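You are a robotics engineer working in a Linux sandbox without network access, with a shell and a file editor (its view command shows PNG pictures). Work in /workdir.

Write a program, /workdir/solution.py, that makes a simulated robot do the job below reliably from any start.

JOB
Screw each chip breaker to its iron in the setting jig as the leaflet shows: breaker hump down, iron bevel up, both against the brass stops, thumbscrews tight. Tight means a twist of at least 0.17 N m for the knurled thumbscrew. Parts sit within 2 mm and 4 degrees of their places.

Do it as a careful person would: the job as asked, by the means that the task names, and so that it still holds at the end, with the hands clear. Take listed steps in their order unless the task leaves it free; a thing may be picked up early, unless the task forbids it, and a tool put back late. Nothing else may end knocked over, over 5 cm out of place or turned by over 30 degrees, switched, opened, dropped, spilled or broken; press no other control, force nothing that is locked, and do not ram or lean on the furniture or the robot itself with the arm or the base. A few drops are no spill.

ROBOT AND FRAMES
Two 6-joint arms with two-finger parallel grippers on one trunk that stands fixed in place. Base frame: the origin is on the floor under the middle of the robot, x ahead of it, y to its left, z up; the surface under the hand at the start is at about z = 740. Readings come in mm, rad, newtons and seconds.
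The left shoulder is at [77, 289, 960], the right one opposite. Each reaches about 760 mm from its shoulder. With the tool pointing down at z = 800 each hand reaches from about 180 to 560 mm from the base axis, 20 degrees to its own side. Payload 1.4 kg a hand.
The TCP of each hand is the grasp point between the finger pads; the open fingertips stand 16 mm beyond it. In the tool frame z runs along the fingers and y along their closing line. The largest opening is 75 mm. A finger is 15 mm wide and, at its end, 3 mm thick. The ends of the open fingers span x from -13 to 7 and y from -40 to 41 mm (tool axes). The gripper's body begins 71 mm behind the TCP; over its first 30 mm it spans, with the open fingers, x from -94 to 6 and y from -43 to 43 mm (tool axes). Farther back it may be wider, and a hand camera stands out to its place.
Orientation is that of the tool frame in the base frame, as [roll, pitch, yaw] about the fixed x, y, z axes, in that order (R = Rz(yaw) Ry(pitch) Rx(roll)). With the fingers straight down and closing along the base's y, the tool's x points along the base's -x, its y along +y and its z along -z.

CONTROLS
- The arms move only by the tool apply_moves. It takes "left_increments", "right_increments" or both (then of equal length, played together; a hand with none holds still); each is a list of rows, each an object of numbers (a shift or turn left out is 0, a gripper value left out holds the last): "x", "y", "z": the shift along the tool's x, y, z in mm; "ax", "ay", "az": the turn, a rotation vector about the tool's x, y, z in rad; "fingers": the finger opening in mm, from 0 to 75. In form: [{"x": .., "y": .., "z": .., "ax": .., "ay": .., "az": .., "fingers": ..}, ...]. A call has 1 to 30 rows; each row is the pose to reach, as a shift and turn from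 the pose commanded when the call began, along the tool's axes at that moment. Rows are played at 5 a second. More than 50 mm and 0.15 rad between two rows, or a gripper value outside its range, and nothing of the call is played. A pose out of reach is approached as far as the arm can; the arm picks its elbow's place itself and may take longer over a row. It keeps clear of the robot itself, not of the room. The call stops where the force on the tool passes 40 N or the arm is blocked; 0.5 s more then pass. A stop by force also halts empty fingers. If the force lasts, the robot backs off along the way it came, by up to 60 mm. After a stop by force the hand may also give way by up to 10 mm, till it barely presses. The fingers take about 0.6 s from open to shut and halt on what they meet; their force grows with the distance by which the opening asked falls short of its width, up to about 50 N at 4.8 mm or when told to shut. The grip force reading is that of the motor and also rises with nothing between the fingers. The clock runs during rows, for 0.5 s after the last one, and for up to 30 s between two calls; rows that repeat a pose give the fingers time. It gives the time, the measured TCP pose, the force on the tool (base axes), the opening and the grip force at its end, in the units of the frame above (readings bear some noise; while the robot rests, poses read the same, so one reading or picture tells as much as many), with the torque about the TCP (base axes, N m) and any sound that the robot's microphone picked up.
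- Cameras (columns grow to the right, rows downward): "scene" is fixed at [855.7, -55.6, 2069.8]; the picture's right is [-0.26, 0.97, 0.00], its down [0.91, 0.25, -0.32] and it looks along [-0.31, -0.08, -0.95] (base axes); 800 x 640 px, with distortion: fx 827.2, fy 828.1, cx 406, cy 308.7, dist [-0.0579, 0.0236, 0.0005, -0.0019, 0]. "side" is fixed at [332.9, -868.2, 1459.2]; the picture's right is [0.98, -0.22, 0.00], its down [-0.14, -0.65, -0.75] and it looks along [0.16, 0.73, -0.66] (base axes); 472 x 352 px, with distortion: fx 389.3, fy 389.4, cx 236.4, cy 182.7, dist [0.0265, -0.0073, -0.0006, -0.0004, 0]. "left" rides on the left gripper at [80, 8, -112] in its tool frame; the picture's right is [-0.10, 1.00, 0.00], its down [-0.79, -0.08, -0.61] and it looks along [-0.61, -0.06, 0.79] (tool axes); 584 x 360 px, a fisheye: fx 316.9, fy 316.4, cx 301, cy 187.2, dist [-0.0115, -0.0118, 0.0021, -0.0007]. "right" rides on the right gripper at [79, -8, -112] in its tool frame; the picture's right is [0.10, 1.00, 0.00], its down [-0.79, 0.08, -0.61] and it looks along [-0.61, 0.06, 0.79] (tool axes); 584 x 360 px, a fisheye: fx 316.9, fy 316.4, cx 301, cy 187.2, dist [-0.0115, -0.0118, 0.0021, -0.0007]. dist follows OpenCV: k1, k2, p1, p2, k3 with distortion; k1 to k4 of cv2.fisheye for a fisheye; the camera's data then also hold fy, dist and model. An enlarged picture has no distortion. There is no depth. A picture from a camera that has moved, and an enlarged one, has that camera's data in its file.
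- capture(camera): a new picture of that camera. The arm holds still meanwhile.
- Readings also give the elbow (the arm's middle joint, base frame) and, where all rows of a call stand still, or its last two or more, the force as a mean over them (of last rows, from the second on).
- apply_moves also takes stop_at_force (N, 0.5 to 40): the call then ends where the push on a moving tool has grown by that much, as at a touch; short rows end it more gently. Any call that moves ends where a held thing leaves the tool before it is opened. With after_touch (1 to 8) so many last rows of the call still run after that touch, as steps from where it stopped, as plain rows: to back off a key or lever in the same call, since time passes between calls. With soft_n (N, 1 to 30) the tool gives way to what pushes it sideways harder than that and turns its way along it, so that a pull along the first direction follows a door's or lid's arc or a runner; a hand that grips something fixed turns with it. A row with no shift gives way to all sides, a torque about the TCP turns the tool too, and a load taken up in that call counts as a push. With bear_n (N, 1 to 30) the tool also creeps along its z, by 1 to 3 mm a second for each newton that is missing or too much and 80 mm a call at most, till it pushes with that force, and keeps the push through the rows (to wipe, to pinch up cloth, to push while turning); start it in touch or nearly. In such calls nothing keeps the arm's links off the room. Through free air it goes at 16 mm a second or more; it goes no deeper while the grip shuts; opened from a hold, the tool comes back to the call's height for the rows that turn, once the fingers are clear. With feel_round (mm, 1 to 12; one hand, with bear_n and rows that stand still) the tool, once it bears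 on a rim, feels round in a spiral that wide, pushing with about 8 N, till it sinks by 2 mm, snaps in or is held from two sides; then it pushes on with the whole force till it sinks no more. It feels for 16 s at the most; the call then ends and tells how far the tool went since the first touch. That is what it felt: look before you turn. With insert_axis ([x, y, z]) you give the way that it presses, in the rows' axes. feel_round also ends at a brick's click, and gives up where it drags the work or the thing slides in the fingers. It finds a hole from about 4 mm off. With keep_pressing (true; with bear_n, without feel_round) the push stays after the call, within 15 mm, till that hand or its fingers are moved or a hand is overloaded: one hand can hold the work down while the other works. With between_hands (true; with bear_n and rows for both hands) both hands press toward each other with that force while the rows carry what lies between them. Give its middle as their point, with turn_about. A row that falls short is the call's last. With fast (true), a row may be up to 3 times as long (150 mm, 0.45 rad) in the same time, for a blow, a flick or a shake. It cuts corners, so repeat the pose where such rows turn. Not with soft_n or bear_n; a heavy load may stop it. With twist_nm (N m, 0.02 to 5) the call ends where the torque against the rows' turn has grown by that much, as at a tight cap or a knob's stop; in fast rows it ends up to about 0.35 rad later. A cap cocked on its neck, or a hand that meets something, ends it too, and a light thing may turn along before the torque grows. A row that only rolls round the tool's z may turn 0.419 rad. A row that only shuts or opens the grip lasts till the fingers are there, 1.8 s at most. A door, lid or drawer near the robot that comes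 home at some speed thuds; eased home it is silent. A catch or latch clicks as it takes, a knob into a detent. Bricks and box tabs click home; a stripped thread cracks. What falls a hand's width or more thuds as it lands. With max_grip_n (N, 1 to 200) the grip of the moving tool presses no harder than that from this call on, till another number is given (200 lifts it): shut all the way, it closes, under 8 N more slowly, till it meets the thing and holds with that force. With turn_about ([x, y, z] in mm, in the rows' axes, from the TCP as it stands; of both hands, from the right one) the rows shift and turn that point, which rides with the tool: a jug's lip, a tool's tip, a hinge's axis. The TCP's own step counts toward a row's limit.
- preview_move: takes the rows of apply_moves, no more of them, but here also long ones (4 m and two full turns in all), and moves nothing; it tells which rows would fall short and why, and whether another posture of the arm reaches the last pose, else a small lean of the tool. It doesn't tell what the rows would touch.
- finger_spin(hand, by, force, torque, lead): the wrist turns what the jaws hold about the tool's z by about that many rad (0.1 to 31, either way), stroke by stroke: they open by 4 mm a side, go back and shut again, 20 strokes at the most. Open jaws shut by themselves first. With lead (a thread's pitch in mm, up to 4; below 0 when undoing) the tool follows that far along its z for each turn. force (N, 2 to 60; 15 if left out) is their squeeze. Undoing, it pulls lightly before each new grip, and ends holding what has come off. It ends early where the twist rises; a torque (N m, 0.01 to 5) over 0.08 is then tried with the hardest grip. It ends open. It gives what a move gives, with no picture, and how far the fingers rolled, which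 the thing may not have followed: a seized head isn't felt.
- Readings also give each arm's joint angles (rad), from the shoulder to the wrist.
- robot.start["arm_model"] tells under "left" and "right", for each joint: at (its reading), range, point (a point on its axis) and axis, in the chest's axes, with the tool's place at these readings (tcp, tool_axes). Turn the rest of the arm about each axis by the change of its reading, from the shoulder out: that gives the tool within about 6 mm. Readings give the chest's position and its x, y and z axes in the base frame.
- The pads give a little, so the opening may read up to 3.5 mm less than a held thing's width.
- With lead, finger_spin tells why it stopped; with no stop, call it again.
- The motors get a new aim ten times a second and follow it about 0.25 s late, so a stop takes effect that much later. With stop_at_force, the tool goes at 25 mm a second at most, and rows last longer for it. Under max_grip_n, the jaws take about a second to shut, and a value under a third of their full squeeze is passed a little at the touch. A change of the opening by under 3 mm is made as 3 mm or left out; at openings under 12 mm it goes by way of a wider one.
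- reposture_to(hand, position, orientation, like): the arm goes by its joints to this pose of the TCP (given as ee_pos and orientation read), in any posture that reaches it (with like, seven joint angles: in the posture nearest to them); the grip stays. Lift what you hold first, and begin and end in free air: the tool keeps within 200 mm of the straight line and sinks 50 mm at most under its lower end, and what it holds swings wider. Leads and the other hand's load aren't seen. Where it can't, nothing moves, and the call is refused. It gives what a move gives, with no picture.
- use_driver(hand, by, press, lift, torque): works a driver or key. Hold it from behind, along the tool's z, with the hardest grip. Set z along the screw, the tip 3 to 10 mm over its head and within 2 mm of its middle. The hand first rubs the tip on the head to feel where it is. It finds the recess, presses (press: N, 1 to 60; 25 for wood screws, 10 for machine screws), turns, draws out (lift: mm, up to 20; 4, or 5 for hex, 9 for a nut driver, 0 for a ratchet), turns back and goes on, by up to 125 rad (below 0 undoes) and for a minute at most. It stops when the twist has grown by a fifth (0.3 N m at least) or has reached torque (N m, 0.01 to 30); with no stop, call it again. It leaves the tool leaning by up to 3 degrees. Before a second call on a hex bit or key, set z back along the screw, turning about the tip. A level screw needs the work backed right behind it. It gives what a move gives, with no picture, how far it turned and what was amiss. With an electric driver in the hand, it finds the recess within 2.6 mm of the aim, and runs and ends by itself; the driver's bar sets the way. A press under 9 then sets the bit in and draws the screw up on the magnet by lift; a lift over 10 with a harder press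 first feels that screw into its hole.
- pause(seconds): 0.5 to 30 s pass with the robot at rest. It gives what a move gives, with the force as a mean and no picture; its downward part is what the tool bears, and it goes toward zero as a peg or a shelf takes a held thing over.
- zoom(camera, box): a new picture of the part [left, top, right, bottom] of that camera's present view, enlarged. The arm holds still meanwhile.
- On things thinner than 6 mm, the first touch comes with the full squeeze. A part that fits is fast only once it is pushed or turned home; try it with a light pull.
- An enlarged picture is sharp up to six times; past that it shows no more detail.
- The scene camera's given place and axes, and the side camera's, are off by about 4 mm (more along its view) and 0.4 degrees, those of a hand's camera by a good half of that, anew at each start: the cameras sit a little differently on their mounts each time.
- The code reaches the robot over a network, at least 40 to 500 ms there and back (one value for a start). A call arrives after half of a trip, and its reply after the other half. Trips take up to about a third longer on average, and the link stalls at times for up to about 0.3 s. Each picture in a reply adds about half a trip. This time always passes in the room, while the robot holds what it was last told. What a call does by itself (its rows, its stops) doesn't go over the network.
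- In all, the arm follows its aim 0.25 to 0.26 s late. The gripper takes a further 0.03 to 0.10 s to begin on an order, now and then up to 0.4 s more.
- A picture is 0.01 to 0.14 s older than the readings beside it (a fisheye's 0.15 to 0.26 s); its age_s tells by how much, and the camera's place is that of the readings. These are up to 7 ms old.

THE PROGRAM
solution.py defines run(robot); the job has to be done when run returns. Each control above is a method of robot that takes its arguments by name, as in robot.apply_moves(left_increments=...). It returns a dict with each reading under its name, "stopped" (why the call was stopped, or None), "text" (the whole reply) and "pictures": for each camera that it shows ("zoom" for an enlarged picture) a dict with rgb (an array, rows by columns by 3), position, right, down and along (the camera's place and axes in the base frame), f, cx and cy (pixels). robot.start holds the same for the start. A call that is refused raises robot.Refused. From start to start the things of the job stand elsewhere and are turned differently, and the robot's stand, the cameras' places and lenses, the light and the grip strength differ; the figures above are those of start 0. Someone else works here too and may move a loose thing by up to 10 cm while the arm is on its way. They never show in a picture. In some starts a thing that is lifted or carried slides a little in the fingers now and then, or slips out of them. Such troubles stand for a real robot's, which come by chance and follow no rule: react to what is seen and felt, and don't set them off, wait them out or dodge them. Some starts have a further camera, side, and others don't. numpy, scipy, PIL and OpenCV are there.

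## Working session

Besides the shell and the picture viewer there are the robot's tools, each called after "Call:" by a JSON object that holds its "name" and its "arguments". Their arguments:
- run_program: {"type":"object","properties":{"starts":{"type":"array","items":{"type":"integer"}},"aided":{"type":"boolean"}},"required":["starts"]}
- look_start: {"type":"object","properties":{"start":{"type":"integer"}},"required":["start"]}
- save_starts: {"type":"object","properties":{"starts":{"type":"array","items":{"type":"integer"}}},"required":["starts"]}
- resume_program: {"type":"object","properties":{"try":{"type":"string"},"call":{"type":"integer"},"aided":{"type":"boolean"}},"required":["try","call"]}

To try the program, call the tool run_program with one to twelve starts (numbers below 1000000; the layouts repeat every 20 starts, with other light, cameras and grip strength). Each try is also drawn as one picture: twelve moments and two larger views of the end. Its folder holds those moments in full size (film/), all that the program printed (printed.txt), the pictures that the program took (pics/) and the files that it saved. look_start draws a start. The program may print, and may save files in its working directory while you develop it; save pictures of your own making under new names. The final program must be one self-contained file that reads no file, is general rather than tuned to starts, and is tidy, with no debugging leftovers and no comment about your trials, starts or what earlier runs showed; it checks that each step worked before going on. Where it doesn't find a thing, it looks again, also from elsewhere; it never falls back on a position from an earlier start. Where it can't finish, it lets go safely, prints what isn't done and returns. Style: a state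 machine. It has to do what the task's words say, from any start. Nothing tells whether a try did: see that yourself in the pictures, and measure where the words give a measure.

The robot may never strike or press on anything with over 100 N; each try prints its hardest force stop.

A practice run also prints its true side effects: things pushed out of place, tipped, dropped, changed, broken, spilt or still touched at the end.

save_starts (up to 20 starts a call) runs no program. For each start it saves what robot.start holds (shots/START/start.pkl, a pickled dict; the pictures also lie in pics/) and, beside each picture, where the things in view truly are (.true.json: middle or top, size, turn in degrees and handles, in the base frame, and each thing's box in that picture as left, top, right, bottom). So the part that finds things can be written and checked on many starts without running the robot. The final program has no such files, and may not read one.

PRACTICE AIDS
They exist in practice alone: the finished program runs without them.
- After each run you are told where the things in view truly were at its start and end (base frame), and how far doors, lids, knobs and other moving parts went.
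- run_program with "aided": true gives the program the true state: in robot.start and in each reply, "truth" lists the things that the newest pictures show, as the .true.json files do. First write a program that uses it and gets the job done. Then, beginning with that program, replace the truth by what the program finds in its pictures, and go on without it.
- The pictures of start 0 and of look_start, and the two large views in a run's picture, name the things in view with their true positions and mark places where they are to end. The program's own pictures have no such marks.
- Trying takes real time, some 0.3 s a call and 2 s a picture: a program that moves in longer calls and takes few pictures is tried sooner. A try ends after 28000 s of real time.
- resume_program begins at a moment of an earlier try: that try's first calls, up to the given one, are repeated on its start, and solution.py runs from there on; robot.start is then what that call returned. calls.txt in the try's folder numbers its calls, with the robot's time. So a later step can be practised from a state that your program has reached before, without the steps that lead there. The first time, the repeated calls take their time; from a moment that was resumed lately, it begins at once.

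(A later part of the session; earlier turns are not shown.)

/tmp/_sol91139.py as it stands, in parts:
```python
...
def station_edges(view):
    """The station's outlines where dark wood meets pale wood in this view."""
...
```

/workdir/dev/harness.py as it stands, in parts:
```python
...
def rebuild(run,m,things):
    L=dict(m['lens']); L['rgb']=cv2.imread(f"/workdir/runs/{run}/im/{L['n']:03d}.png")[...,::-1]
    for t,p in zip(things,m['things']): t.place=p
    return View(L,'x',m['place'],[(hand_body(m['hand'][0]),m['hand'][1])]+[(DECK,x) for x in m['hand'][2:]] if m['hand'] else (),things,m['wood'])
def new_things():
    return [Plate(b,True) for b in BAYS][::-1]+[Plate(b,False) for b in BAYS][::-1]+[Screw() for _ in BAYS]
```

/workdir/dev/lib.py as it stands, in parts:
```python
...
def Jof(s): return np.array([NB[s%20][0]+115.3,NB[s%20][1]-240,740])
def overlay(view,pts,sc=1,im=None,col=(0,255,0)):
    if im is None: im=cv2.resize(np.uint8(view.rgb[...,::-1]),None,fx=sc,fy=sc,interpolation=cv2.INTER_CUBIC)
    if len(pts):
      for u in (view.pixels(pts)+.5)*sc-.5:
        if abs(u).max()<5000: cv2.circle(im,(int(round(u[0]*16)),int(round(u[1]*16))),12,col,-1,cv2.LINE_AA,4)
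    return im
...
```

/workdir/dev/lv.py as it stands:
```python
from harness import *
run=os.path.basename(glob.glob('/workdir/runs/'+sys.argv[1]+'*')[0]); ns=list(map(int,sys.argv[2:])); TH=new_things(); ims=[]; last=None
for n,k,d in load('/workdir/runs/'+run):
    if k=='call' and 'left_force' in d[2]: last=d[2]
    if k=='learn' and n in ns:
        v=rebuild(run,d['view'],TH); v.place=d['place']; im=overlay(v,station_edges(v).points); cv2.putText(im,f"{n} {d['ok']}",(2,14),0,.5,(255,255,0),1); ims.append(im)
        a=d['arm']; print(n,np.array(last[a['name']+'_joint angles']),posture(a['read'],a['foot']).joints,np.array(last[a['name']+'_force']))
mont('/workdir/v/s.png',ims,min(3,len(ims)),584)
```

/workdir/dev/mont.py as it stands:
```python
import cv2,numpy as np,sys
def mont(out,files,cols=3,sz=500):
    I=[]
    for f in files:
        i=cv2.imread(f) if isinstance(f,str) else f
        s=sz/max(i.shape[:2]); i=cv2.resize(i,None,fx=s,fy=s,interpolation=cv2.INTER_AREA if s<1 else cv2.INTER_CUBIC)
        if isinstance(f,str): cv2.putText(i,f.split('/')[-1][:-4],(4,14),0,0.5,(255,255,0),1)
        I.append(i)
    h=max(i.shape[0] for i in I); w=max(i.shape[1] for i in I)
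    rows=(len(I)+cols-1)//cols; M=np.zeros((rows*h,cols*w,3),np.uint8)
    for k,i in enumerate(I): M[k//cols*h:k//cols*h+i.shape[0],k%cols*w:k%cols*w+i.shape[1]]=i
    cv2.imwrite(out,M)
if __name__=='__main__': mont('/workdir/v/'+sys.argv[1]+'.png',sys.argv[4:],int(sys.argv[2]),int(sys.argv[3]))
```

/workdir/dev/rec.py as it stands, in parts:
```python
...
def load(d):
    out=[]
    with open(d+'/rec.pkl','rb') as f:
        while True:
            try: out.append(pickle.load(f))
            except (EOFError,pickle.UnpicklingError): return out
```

```bash
cd /workdir; dev/lg 023_start0 736 750 'xxx' | cut -c1-150; dev/lg 023_start0 442 465 xxx| cut -c1-150;  dev/lg 023_start3 170 190 | cut -c1-150;  dev/lg 023_start3 280 290 | cut -c1-150; dev/lg 023_start3 320 340 | cut -c1-150; dev/lg 023_start3 740 756 | cut -c1-150; cd dev; python3 lv.py 023_start0 735 739 742 >/dev/null
```

```text
[736 1523]   measure screw (-75.4 80.2 38.2 y0.2 t1.6@-154) r0.88 d [0.  0.2 0.2] [ 0.7 -1.5  0.2] true(-75 80 34 y102 t0 top43)
[739 1528]   learn r ok 145 0.60 [-1.2 -0.2 -0.2] [ 0.1 -0.1 -0. ] (-75 75 59 yaw102 lean27 cant-0)
[742 1532]   learn r ok 134 0.59 [-0.1 -0.2  0. ] [ 0. -0.  0.] (-75 75 50 yaw102 lean27 cant0)
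[744 1536]   grip 21.5
[745 1539]   stroke 0.00 (-71 79 56 yaw49 lean29 cant-1) T [-0.15 -0.31  0.06] F [4. 2. 4.] true(-65 84 43 y51 t5 top53)
[750 1548]   grip 0.0
[750 1548] TROUBLE turn_screw the thumbscrew isn't between the fingers
[750 1548] PRINT turn_screw: the thumbscrew isn't between the fingers
[750 1548] RECOVER
[442 929]   measure screw (-75.6 -0.4 38.2 y-0.1 t0.8@47) r0.80 d [-0.2 -0.4  0.2] [-0.6  0.6 -0.1] true(-75 0 34 y283 t0 top43)
[445 934]   learn r ok 156 0.66 [-0.6 -0.1 -0.7] [ 0.1 -0.  -0. ] (-76 -2 56 yaw122 lean12 cant0)
[448 938]   learn r ok 146 0.67 [ 0.4 -0.   0.1] [ 0.1 -0.  -0. ] (-74 -1 50 yaw122 lean12 cant-0)
[449 940]   grip 21.2
[450 944]   stroke 0.00 (-76 -1 50 yaw44 lean12 cant-0) T [0.05 0.17 0.04] F [3. 1. 2.] true(-76 0 34 y206 t0 top43)
[453 952]   grip 21.5
[454 956]   stroke 0.21 (-77 -2 49 yaw44 lean12 cant-0) T [-0.07  0.16  0.05] F [5. 3. 2.] true(-75 0 34 y129 t0 top43)
[457 964]   grip 21.2
[458 967]   stroke 0.43 (-77 -2 49 yaw44 lean12 cant-0) T [ 0.05 -0.08  0.02] F [-4. -2.  1.] true(-75 0 34 y53 t0 top42)
[462 976]   grip 21.2
[463 980]   stroke 0.64 (-77 -1 49 yaw44 lean12 cant-0) T [0.06 0.19 0.06] F [2. 0. 1.] true(-75 0 34 y336 t0 top42)
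[170 298]   measure medium I (-211.7 -250.1 40.1 y90.4 t0.9@51) r0.98 d [ 0.1 -0.3  0.3] [-0.1  0.  -0. ] true(-211 -250 37 y91 t0 top39)
[176 306]   measure medium I (-209.3 -249.6 30.3 y90.2 t0.2@-82) r0.97 d [ 0.  -0.1  0.1] [0.  0.1 0. ] true(-209 -249 27 y90 t1 top30)
[176 306] SET_DOWN
[184 320]   sighting medium I near (-210.6 -249.1 19.2 y89.7 t0.1@80) r0.98 true(-210 -249 17 y90 t0 top19)
[184 320] APPROACH medium I r c1.6 (-211 -283 27 yaw90 lean10 cant0) -> (-84.9 0.0 29.5 y0.0 t0.0@0) 
[187 324]   sighting medium I near (-210.4 -249.1 19.1 y89.7 t0.1@82) r1.00 true(-210 -249 17 y90 t0 top19)
[187 324] GRASP medium I r c1.6 (-211 -283 27 yaw90 lean10 cant0) -> (-84.9 0.0 29.5 y0.0 t0.0@0) 
[190 327]   sighting medium I near (-210.4 -249.1 19.1 y89.8 t0.1@79) r0.96 true(-210 -249 17 y90 t0 top19)
[286 503]   sighting narrow I near (-164.8 -235.4 18.9 y89.9 t0.0@107) r0.98 true(-165 -235 17 y90 t0 top19)
[286 503] APPROACH narrow I r c2.2 (-165 -281 27 yaw90 lean10 cant-0) -> (-79.4 80.0 29.5 y0.0 t0.0@0) 
[289 507]   sighting narrow I near (-165.2 -235.3 19.0 y89.9 t0.0@94) r0.96 true(-165 -235 17 y90 t0 top19)
[289 507] GRASP narrow I r c2.2 (-165 -281 27 yaw90 lean10 cant-0) -> (-79.4 80.0 29.5 y0.0 t0.0@0) 
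[323 564]   measure narrow I (-79.2 79.6 29.5 y-0.0 t0.0@80) r0.90 d [ 0.2 -0.4 -0. ] [-0.  0. -0.] true(-79 80 28 y360 t0 top29)
[323 564]   measure medium I (-84.4 0.4 29.5 y-0.0 t0.0@146) r0.73 d [0.5 0.4 0. ] [-0. -0. -0.] true(-84 0 28 y360 t0 top29)
[323 564]   measure wide I (-89.1 -87.9 29.5 y0.2 t0.0@156) r0.90 d [0.3 0.1 0. ] [-0.  -0.   0.2] true(-89 -88 28 y0 t0 top29)
[323 564] APPROACH screw l c0.0 (-260 148 23 yaw-23 lean-7 cant-1) -> (-75.4 0.0 38.0 y0.0 t0.0@0) 
[328 573]   sighting screw near (-263.0 150.4 12.5 y7.0 t0.7@-71) r0.89 true(-263 150 9 y206 t0 top17)
[328 573] GRASP screw l c0.0 (-261 149 23 yaw-23 lean-8 cant1) -> (-75.4 0.0 38.0 y0.0 t0.0@0) 
[331 577]   learn l FAIL 50 0.35 [0. 0. 0.] [0. 0. 0.] (-261 149 37 yaw-23 lean-8 cant0)
[332 577]   sighting screw near (-261.2 150.7 11.3 y132.3 t45.0@122) r0.11 true(-263 150 9 y206 t0 top17)
[333 577]   sighting screw near (-262.6 149.6 12.5 y5.1 t0.3@163) r0.09 true(-263 150 9 y206 t0 top17)
[333 577] TROUBLE grasp the thumbscrew has moved
[333 577] PRINT grasp: the thumbscrew has moved
[333 577] RECOVER
[335 584] SEARCH
[339 591]   sighting screw near (-262.3 149.3 12.4 y-6.4 t1.1@90) r0.85 true(-263 150 9 y206 t0 top17)
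[339 591] APPROACH screw r c0.0 (-232 -141 23 yaw41 lean-12 cant-3) -> (-75.4 80.0 38.0 y0.0 t0.0@0) 
[742 1404]   measure screw (-240.1 149.9 16.6 y-128.4 t43.5@-90) r0.82 d [-0.2  0.  -0.4] [-1.4 -0.1  0.2] true(-239 152 15 y214 t47 top32)
[742 1404] SET_DOWN
[751 1417]   sighting screw near (-239.6 150.5 11.5 y-91.9 t44.4@-89) r0.80 true(-239 153 8 y216 t44 top25)
[751 1417] APPROACH screw r c0.8 (-238 149 22 yaw82 lean14 cant8) -> (-75.4 -88.0 38.0 y0.0 t0.0@0) 
[755 1422]   sighting screw near (-239.4 150.0 11.6 y-95.6 t44.3@-100) r0.83 true(-239 153 8 y216 t44 top25)
[755 1422] GRASP screw r c1.2 (-239 148 23 yaw75 lean14 cant5) -> (-75.4 -88.0 38.0 y0.0 t0.0@0) 
```

```bash
cd /workdir/dev; cat > cl.py <<'E'
from harness import *
run=os.path.basename(glob.glob('/workdir/runs/'+sys.argv[1]+'*')[0]); a,b=map(int,sys.argv[2:4])
for n,k,d in load('/workdir/runs/'+run):
    if k=='call' and a<=n<=b and d[0]=='apply_moves':
        h='right' if 'right_increments' in d[1] else 'left'; rows=d[1][h+'_increments']; r=d[2]
        print(n,h[0],len(rows),np.array([rows[-1][x] for x in('x','y','z','ax','ay','az')]),r[h+'_ee_pos'],np.array(r[h+'_joint angles'])[[0,1,3,4,5,6]],'F',r[h+'_force'],'T',r[h+'_wrist_torque'],r[h+'_grip_width'])
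E
python3 cl.py 023_start0 737 750; python3 lv.py 023_start0 735 739 742 755; python3 sv.py 023_start3 332 >/dev/null; cp ../v/s.png ../v/a.png;  python3 lv.py 023_start0 739 742 755 >/dev/null; python3 mont.py s 1 1500 ../v/s.png; cp ../runs/023_start3/im/331.png ../v/b.png; python3 -c "
import cv2,numpy as np
a=cv2.imread('/workdir/v/s.png'); b=cv2.imread('/workdir/v/b.png'); b=cv2.resize(b,None,fx=a.shape[0]/b.shape[0],fy=a.shape[0]/b.shape[0]); cv2.imwrite('/workdir/v/s.png',np.hstack([a,b]))"
```

```text
737 r 5 [ 6.02 -2.99 11.55  0.    0.    0.01] [555.5, -41.3, 806.5] [ 0.42  1.2   0.66  1.09  1.11 -1.38] F [-6.2, -2.0, 0.2] T [0.04, -0.05, -0.01] 35.4
740 r 5 [ 4.4   0.72  7.18 -0.    0.    0.  ] [554.9, -41.6, 797.2] [ 0.42  1.21  0.66  1.07  1.11 -1.38] F [-7.9, -2.3, 0.5] T [0.02, 0.01, -0.02] 35.4
743 r 2 [ 0.14 -0.61 -0.06  0.    0.    0.  ] [555.0, -41.6, 797.4] [ 0.42  1.21  0.66  1.07  1.11 -1.38] F [-6.0, -1.7, 0.5] T [0.0, 0.0, 0.0] 35.4
744 r 4 [ 0. -0.  0. -0. -0. -0.] [557.1, -41.6, 797.2] [ 0.42  1.22  0.65  1.07  1.11 -1.38] F [7.9, 3.5, 1.6] T [-0.09, 0.02, 0.01] 21.5
745 r 10 [-4.84  9.64 -3.83  0.42  0.02  0.83] [554.4, -38.4, 808.1] [ 0.47  0.91  1.27  0.4   1.4  -0.4 ] F [3.5, 2.0, 4.3] T [-0.15, -0.31, 0.06] 21.5
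746 r 4 [ 0.  0.  0. -0. -0.  0.] [548.4, -40.5, 803.7] [ 0.47  0.91  1.28  0.41  1.41 -0.39] F [-0.8, -0.3, 0.1] T [0.0, -0.08, 0.02] 35.4
747 r 10 [-0.82 -6.19  6.45 -0.44 -0.01 -0.83] [565.6, -44.0, 810.2] [ 0.41  1.2   0.65  1.06  1.13 -1.37] F [-4.2, -4.6, 11.6] T [-0.07, -0.01, -0.19] 35.4
748 r 2 [ 1.    5.95  7.73 -0.03 -0.01  0.  ] [557.9, -45.6, 798.4] [ 0.41  1.22  0.63  1.09  1.13 -1.38] F [6.0, -2.1, 12.9] T [-0.08, -0.05, -0.14] 35.4
749 r 2 [-1.99  0.61  1.81 -0.   -0.01 -0.  ] [558.3, -44.6, 798.1] [ 0.41  1.23  0.63  1.09  1.13 -1.39] F [6.5, -2.4, 12.9] T [-0.05, -0.03, -0.18] 35.4
750 r 4 [-0.  0.  0. -0.  0.  0.] [559.3, -38.2, 799.0] [ 0.42  1.23  0.62  1.08  1.1  -1.4 ] F [5.8, -0.5, 11.7] T [-0.05, 0.13, -0.04] 0.0
735 [ 0.42  1.16  0.    0.68  1.11  1.11 -1.39] [ 0.42  1.16  0.45  1.34  0.46 -1.39] [-6.6 -2.5  0.9]
739 [ 0.42  1.2   0.    0.66  1.09  1.11 -1.38] [ 0.42  1.2   0.41  1.33  0.46 -1.39] [-6.4 -2.2  0.2]
742 [ 0.42  1.21  0.    0.66  1.07  1.11 -1.38] [ 0.42  1.21  0.42  1.31  0.46 -1.38] [-6.5 -2.  -0.2]
755 [ 0.35  1.19  0.    0.67  1.12  0.91 -1.48] [ 0.35  1.19  0.44  1.35  0.66 -1.47] [10.5  2.8 -1.7]
```

View /workdir/v/s.png

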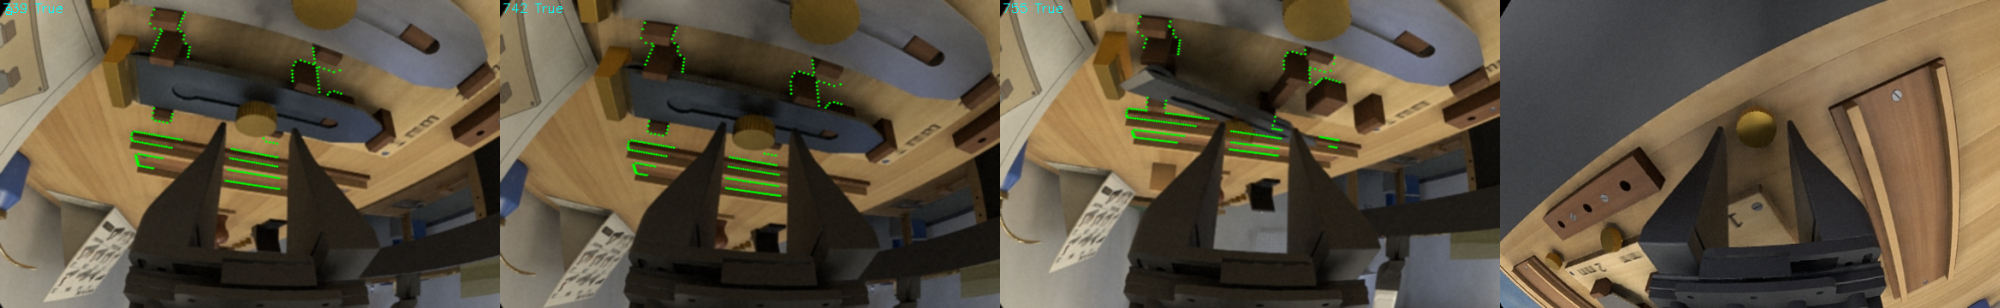

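```bash
cd /workdir/dev; python3 - <<'E'
from harness import *
TH=new_things(); ims=[]
def add(run,m,place,s):
    v=rebuild(run,m,TH); v.place=place; im=None
    for x,col in((168,(0,255,0)),(158,(0,0,255)),(148,(255,0,0))):
        P=np.c_[np.full(120,x),np.linspace(-430,430,120),np.full(120,862)]-Jof(s); im=overlay(v,P,1,im,col)
    im=overlay(v,station_edges(v).points,1,im,(0,255,255)); ims.append(im)
for n,k,d in load('/workdir/runs/023_start3'):
    if k=='learn' and n in(331,327): add('023_start3',d['view'],d['place'],3)
for n,k,d in load('/workdir/runs/020_start45'):
    if k=='data' and n in(56,): add('020_start45',d['plain'],d['plain']['place'],45)
mont('/workdir/v/s.png',ims,3,584)
E
```

```text
(no output)
```

View /workdir/v/s.png

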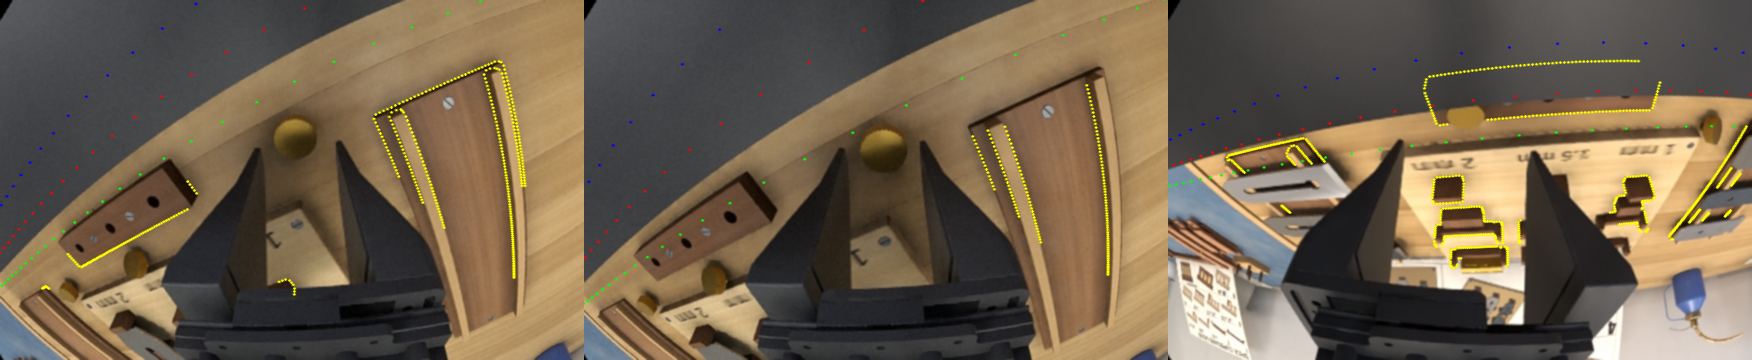

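```bash
cd /workdir; ls; wc -l src/*.py dev/harness.py; cat src/a_geometry.py
```

```text
dev
old
pics
runs
shots
solution.py
src
start0
v
  303 src/a_geometry.py
  318 src/b_vision.py
  324 src/c_things.py
  231 src/d_arm.py
  247 src/e_bench.py
  406 src/f_job.py
  106 dev/harness.py
 1935 total
"""Screws each chip breaker to its plane iron in the setting jig.

Lengths are in mm and angles in rad. The work is planned in the station's frame: its origin
lies on the table under the middle bay's brass stop, x runs along the bays toward the stops
and z up. The arms' readings are some degrees off, so every hand picture is matched to a model
of the jig and racks, and a filter learns from that where each hand truly is.
"""
from collections import namedtuple
from functools import cached_property
from itertools import chain, islice, product

import cv2
import numpy as np
from scipy.spatial import ConvexHull
from scipy.spatial.transform import Rotation

DEG = np.pi / 180
X, Y, Z = np.eye(3)
TABLE_HEIGHT = 740.0


class Trouble(Exception):
    """A step didn't work out as it was meant to."""


# ---------------------------------------------------------------------------------- poses

def turn(vector):
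    vector = np.asarray(vector, float)
    return Rotation.from_rotvec(vector.reshape(-1, 3)).as_matrix().reshape(vector.shape + (3,))


def turn_about(axis, angle):
    return turn(np.multiply.outer(angle, axis))


def turn_vector(rotation):
    return Rotation.from_matrix(rotation).as_rotvec()


def pose(rotation=np.eye(3), position=(0, 0, 0)):
    rotation, position = np.asarray(rotation), np.asarray(position)
    result = np.zeros(np.broadcast_shapes(rotation.shape[:-2], position.shape[:-1]) + (4, 4))
    result[..., :3, :3], result[..., :3, 3], result[..., 3, 3] = rotation, position, 1
    return result


def shift(x=0.0, y=0.0, z=0.0):
    return pose(position=np.stack(np.broadcast_arrays(x, y, z), -1))


def inverse(place):
    return np.linalg.inv(place)


def carry(place, points):
    """Points of a body's own frame, in the frame that its place is given in."""
    points = np.asarray(points, float)
    if place.ndim == 2:
        return points @ place[:3, :3].T + place[:3, 3]
    return points @ place[:, :3, :3].transpose(0, 2, 1) + place[:, None, :3, 3]


def moved(place, change):
    """The place shifted by change[:3] and turned about itself by change[3:], in outer axes."""
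    return pose(turn(change[..., 3:]) @ place[..., :3, :3], place[..., :3, 3] + change[..., :3])


def change_between(first, second):
    return np.concatenate([second[..., :3, 3] - first[:3, 3],
                           turn_vector(second[..., :3, :3] @ first[:3, :3].T)], -1)


def apart(first, second):
    """The distance and the angle between two places."""
    change = change_between(first, second)
    return np.linalg.norm(change[:3]), np.linalg.norm(change[3:])


def unit(vectors):
    return vectors / (np.linalg.norm(vectors, axis=-1, keepdims=True) + 1e-12)


def dot(first, second):
    return (first * second).sum(-1)


def spread_of(across, up, tilt, spin):
    """The covariance of a place that is known to within so many mm and degrees."""
    return np.diag([across, across, up, tilt * DEG, tilt * DEG, spin * DEG]) ** 2


def grid_of(*values):
    """Every combination of some lists of values, as one flat array for each list."""
    return [each.ravel() for each in np.meshgrid(*values, indexing="ij")]


def hand_axes(yaw=0.0, lean=0.0):
    """Tool axes with the fingers down: at yaw 0 the camera is on the -x side of them.

    Lean points the fingers away from the camera's side.
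    """
    return turn_about(Z, yaw) @ np.diag([-1.0, 1.0, -1.0]) @ turn_about(Y, -np.asarray(lean))


# --------------------------------------------------------------------------------- solids

TABLE, PALE, DARK, BRASS, RAIL, OTHER = range(6)
Prism = namedtuple("Prism", "corners planes edges stuff")
Edges = namedtuple("Edges", "points along rising")


def prism(outline, axis, low, high, stuff=OTHER):
    """A convex outline drawn out along an axis."""
    outline = np.array(outline, float)
    n = len(outline)
    corners = np.concatenate([np.insert(outline, axis, end, 1) for end in (low, high)])
    faces = [(0, 1, 2), (n, n + 1, n + 2)] + [(i, (i + 1) % n, i + n) for i in range(n)]
    planes = []
    for a, b, c in corners[np.array(faces)]:
        normal = unit(np.cross(b - a, c - a))
        normal *= np.sign(normal @ (a - corners.mean(0)))
        planes.append(np.r_[normal, normal @ a])
    edges = []
    for i in range(n):
        j = (i + 1) % n
        edges += [(i, j, 0, 2 + i), (i + n, j + n, 1, 2 + i), (j, j + n, 2 + i, 2 + j)]
    return Prism(corners, np.array(planes), edges, stuff)


def box(x0, x1, y0, y1, z0, z1, stuff=OTHER):
    return prism([(x0, y0), (x1, y0), (x1, y1), (x0, y1)], 2, z0, z1, stuff)


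def spaced(start, end, step, margin=0.75):
    """Points along a line, leaving its two ends out."""
    length = np.linalg.norm(end - start)
    count = max(1, int((length - 2 * margin) / step))
    run = margin + (np.arange(count) + 0.5) / count * (length - 2 * margin)
    return start + np.outer(run / length, end - start)


class Body:
    """Some convex prisms that make up one rigid thing."""

    def __init__(self, prisms):
        self.prisms = prisms
        most = max(len(each.planes) for each in prisms)
        self.planes = np.tile(np.float32([0, 0, 0, 1e6]), (most, len(prisms), 1))
        for index, each in enumerate(prisms):
            self.planes[:len(each.planes), index] = each.planes
        self.stuff = np.array([each.stuff for each in prisms] + [TABLE])

    def hit(self, origin, rays):
        """How many ray lengths away each ray first meets a prism, and which one (-1: none)."""
        rays = np.float32(rays)
        enter = np.zeros((len(rays), len(self.prisms)), np.float32)
        leave = enter + np.inf
        for planes in self.planes:
            rate = rays @ planes[:, :3].T + np.float32(1e-9)
            when = np.float32(planes[:, 3] - planes[:, :3] @ origin) / rate
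            enter = np.where(rate < 0, np.maximum(enter, when), enter)
            leave = np.where(rate > 0, np.minimum(leave, when), leave)
        enter[enter >= leave] = np.inf
        distance = enter.min(1)
        return distance, np.where(np.isfinite(distance), enter.argmin(1), -1)

    def room(self, points):
        """A lower bound of each point's distance from the body."""
        flat = np.float32(points).reshape(-1, 3)
        outside = np.full((len(flat), len(self.prisms)), -np.inf, np.float32)
        for planes in self.planes:
            outside = np.maximum(outside, flat @ planes[:, :3].T - planes[:, 3])
        return outside.min(1).reshape(np.shape(points)[:-1])

    def edge_points(self, step):
        """Points on all edges, with direction, both faces' normals and their prism's number."""
        rows = []
        for index, each in enumerate(self.prisms):
            for i, j, a, b in each.edges:
                start, end = each.corners[i], each.corners[j]
                rest = np.r_[unit(end - start), each.planes[a, :3], each.planes[b, :3], index]
                rows += [np.r_[point, rest] for point in spaced(start, end, step)]
        rows = np.array(rows)
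        return (*np.split(rows[:, :12], 4, 1), rows[:, 12].astype(int))


class Relief:
    """The heights of all that stands on the table, a millimetre apart."""

    CORNER, SIZE = np.array([-420, -500]), (520, 1000)

    def __init__(self, heights):
        self.heights, self.widened = heights, {0: heights}

    def cells(self, points):
        cells = np.int32(points[..., :2] - self.CORNER + 0.5)
        return cells[..., 0].clip(0, self.SIZE[0] - 1), cells[..., 1].clip(0, self.SIZE[1] - 1)

    def at(self, points, reach=0):
        """The greatest height within reach of each point; with a reach below 0, the least."""
        if reach not in self.widened:
            disc = cv2.getStructuringElement(cv2.MORPH_ELLIPSE, (2 * abs(reach) + 1,) * 2)
            self.widened[reach] = (cv2.dilate if reach > 0 else cv2.erode)(self.heights, disc)
        return self.widened[reach][self.cells(points)]

    def with_points(self, points):
        heights = self.heights.copy()
        np.maximum.at(heights, self.cells(points), points[:, 2])
        return Relief(heights)


# -------------------------------------------------------------------------------- station

Bay = namedtuple("Bay", "name y width iron_length setback tail_post")
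BAYS = (Bay("narrow", 80.0, 41.0, 160.0, 1.0, -159.6),
        Bay("medium", 0.0, 51.0, 172.0, 1.5, -171.3),
        Bay("wide", -88.0, 57.0, 182.0, 2.0, -180.9))
JIG_TOP, BAR_TOP, POST_TOP, RAIL_TOP, HOLDER_TOP = 11.9, 23.5, 34.1, 16.0, 13.75
HOLDER_HOLES = np.array([(-270.3, y, 7.4) for y in (47.0, -5.0, -57.0)])
TABLE_EDGE_X, NEIGHBOURS_Y, NEIGHBOURS_TOP = -348, 410, 140


def bay_prisms(bay):
    y, half, tail = bay.y, bay.width / 2, bay.tail_post
    prisms = []
    for bar, post in ((-26.15, -20.2), (-98.2, -94.2)):
        prisms.append(box(bar - 3.9, bar + 3.9, y - half, y + half, JIG_TOP, BAR_TOP, DARK))
        for side in (1, -1):
            outline = ((0.55, JIG_TOP), (7.9, JIG_TOP), (7.9, POST_TOP), (3.45, POST_TOP),
                       (0.55, 27.3))
            prisms.append(prism([(y + side * (half + out), z) for out, z in outline], 0,
                                post - 5.9, post + 5.9, DARK))
    prisms.append(box(-136.1, -118.9, y - half + 8.1, y + half - 8.1, JIG_TOP, 26.1, DARK))
    prisms.append(prism([(tail, JIG_TOP), (tail - 9.8, JIG_TOP), (tail - 9.8, POST_TOP),
                         (tail - 2.9, POST_TOP), (tail, 30.4)], 1, y - 11.9, y + 11.9, DARK))
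    prisms.append(box(0, 12.5, y - half, y + half, JIG_TOP, 26.5, BRASS))
    prisms.append(prism([(bay.setback - 1, 26.5), (12.5, 26.5), (12.5, POST_TOP),
                         (bay.setback + 3.1, POST_TOP)], 1, y - half, y + half, BRASS))
    return prisms


def station_body():
    prisms = [box(-219.6, 22.2, -139.5, 129.3, 0, JIG_TOP, PALE),
              box(-286.2, -254.3, -80.0, 69.9, 0, HOLDER_TOP, DARK)]
    for bay in BAYS:
        prisms += bay_prisms(bay)
    for low, high, rails in ((193.1, 281.8, (205.0, 269.9)), (-321.1, -202.8, (-314.7, -214.9))):
        prisms.append(box(-250.2, 18.3, low, high, 0, 6.5, DARK))
        prisms += [box(-249.9, 19.2, y - 3.75, y + 3.75, 6.5, RAIL_TOP, RAIL) for y in rails]
    return Body(prisms)


def station_relief():
    heights = np.zeros(Relief.SIZE, np.float32)
    heights[:, NEIGHBOURS_Y - Relief.CORNER[1]:] = NEIGHBOURS_TOP
    for each in sorted(STATION.prisms, key=lambda each: each.corners[:, 2].max()):
        outline = np.int32(np.round(each.corners[:, :2] - Relief.CORNER))[:, ::-1].copy()
        cv2.fillConvexPoly(heights, cv2.convexHull(outline), each.corners[:, 2].max())
    for row, column in np.round(HOLDER_HOLES[:, :2] - Relief.CORNER).astype(int).tolist():
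        cv2.circle(heights, (column, row), 4, HOLDER_HOLES[0, 2], -1)
    return Relief(heights)


STATION = station_body()
STATION_RELIEF = station_relief()
STATION_EDGES = STATION.edge_points(2.5)
LEAFLET = Body([prism([(25, 0), (260, 0), (260, 270), (120, 270)], 1, -340, 260)])


# ----------------------------------------------------------------------------------- hand

FINGERTIP = 16.0
FINGER_OUTLINE = np.array([(7, 22, -58), (7, 16, -40), (7, 8, -20), (7, 4.5, 0), (7, 3, 16),
                           (-5, 3, 16), (-20, 4.5, 0), (-38, 8, -20), (-60, 16, -42),
                           (-103, 22, -57)])
HAND_CORNERS = np.array([*product((6, -48, -100), (-55, 0, 55), (-60, -90)),
                         *product((7,), (-35, 35), (16, -10, -35)), (-35, -35, -20), (-35, 35, -20),
                         *product((78, 104), (-20, 20), (-112, -138)),
                         *product((-90, 0), (-45, 45), (-150, -200)), (30, 0, -120), (55, 0, -120)])
DECK = Body([box(-400, 168, -430, 430, 0, 862)])


def hand_points(narrow, wide):
    """Points on the gripper and its camera, in tool axes, for all openings between two."""
    outline = np.concatenate([np.linspace(a, b, 4, endpoint=False)
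                              for a, b in zip(FINGER_OUTLINE[:-1], FINGER_OUTLINE[1:])])
    layers = [outline * (1, 0, 1) + narrow / 2 * Y, outline + wide / 2 * Y]
    finger = np.concatenate(layers + [sum(layers) / 2])
    return np.concatenate([finger, finger * (1, -1, 1), HAND_CORNERS])


def hand_body(opening):
    """A generous shell of the gripper, in tool axes: what it may hide from its camera."""
    prisms = [box(-110, 10, -60, 60, -140, -66), box(-110, 12, -110, 110, -140, -71)]
    inner = opening / 2 - 3
    for side in (1, -1):
        outline = ((0, 20), (9, 20), (18, -10), (45, -60), (45, -80), (0, -80))
        prisms.append(prism([(side * (inner + y), z) for y, z in outline], 0, -18, 11))
        prisms.append(prism([(11, 20), (-10, 20), (-55, -35), (-100, -55), (-100, -80), (11, -80)],
                            1, side * inner, side * (inner + 12)))
    return Body(prisms)
```

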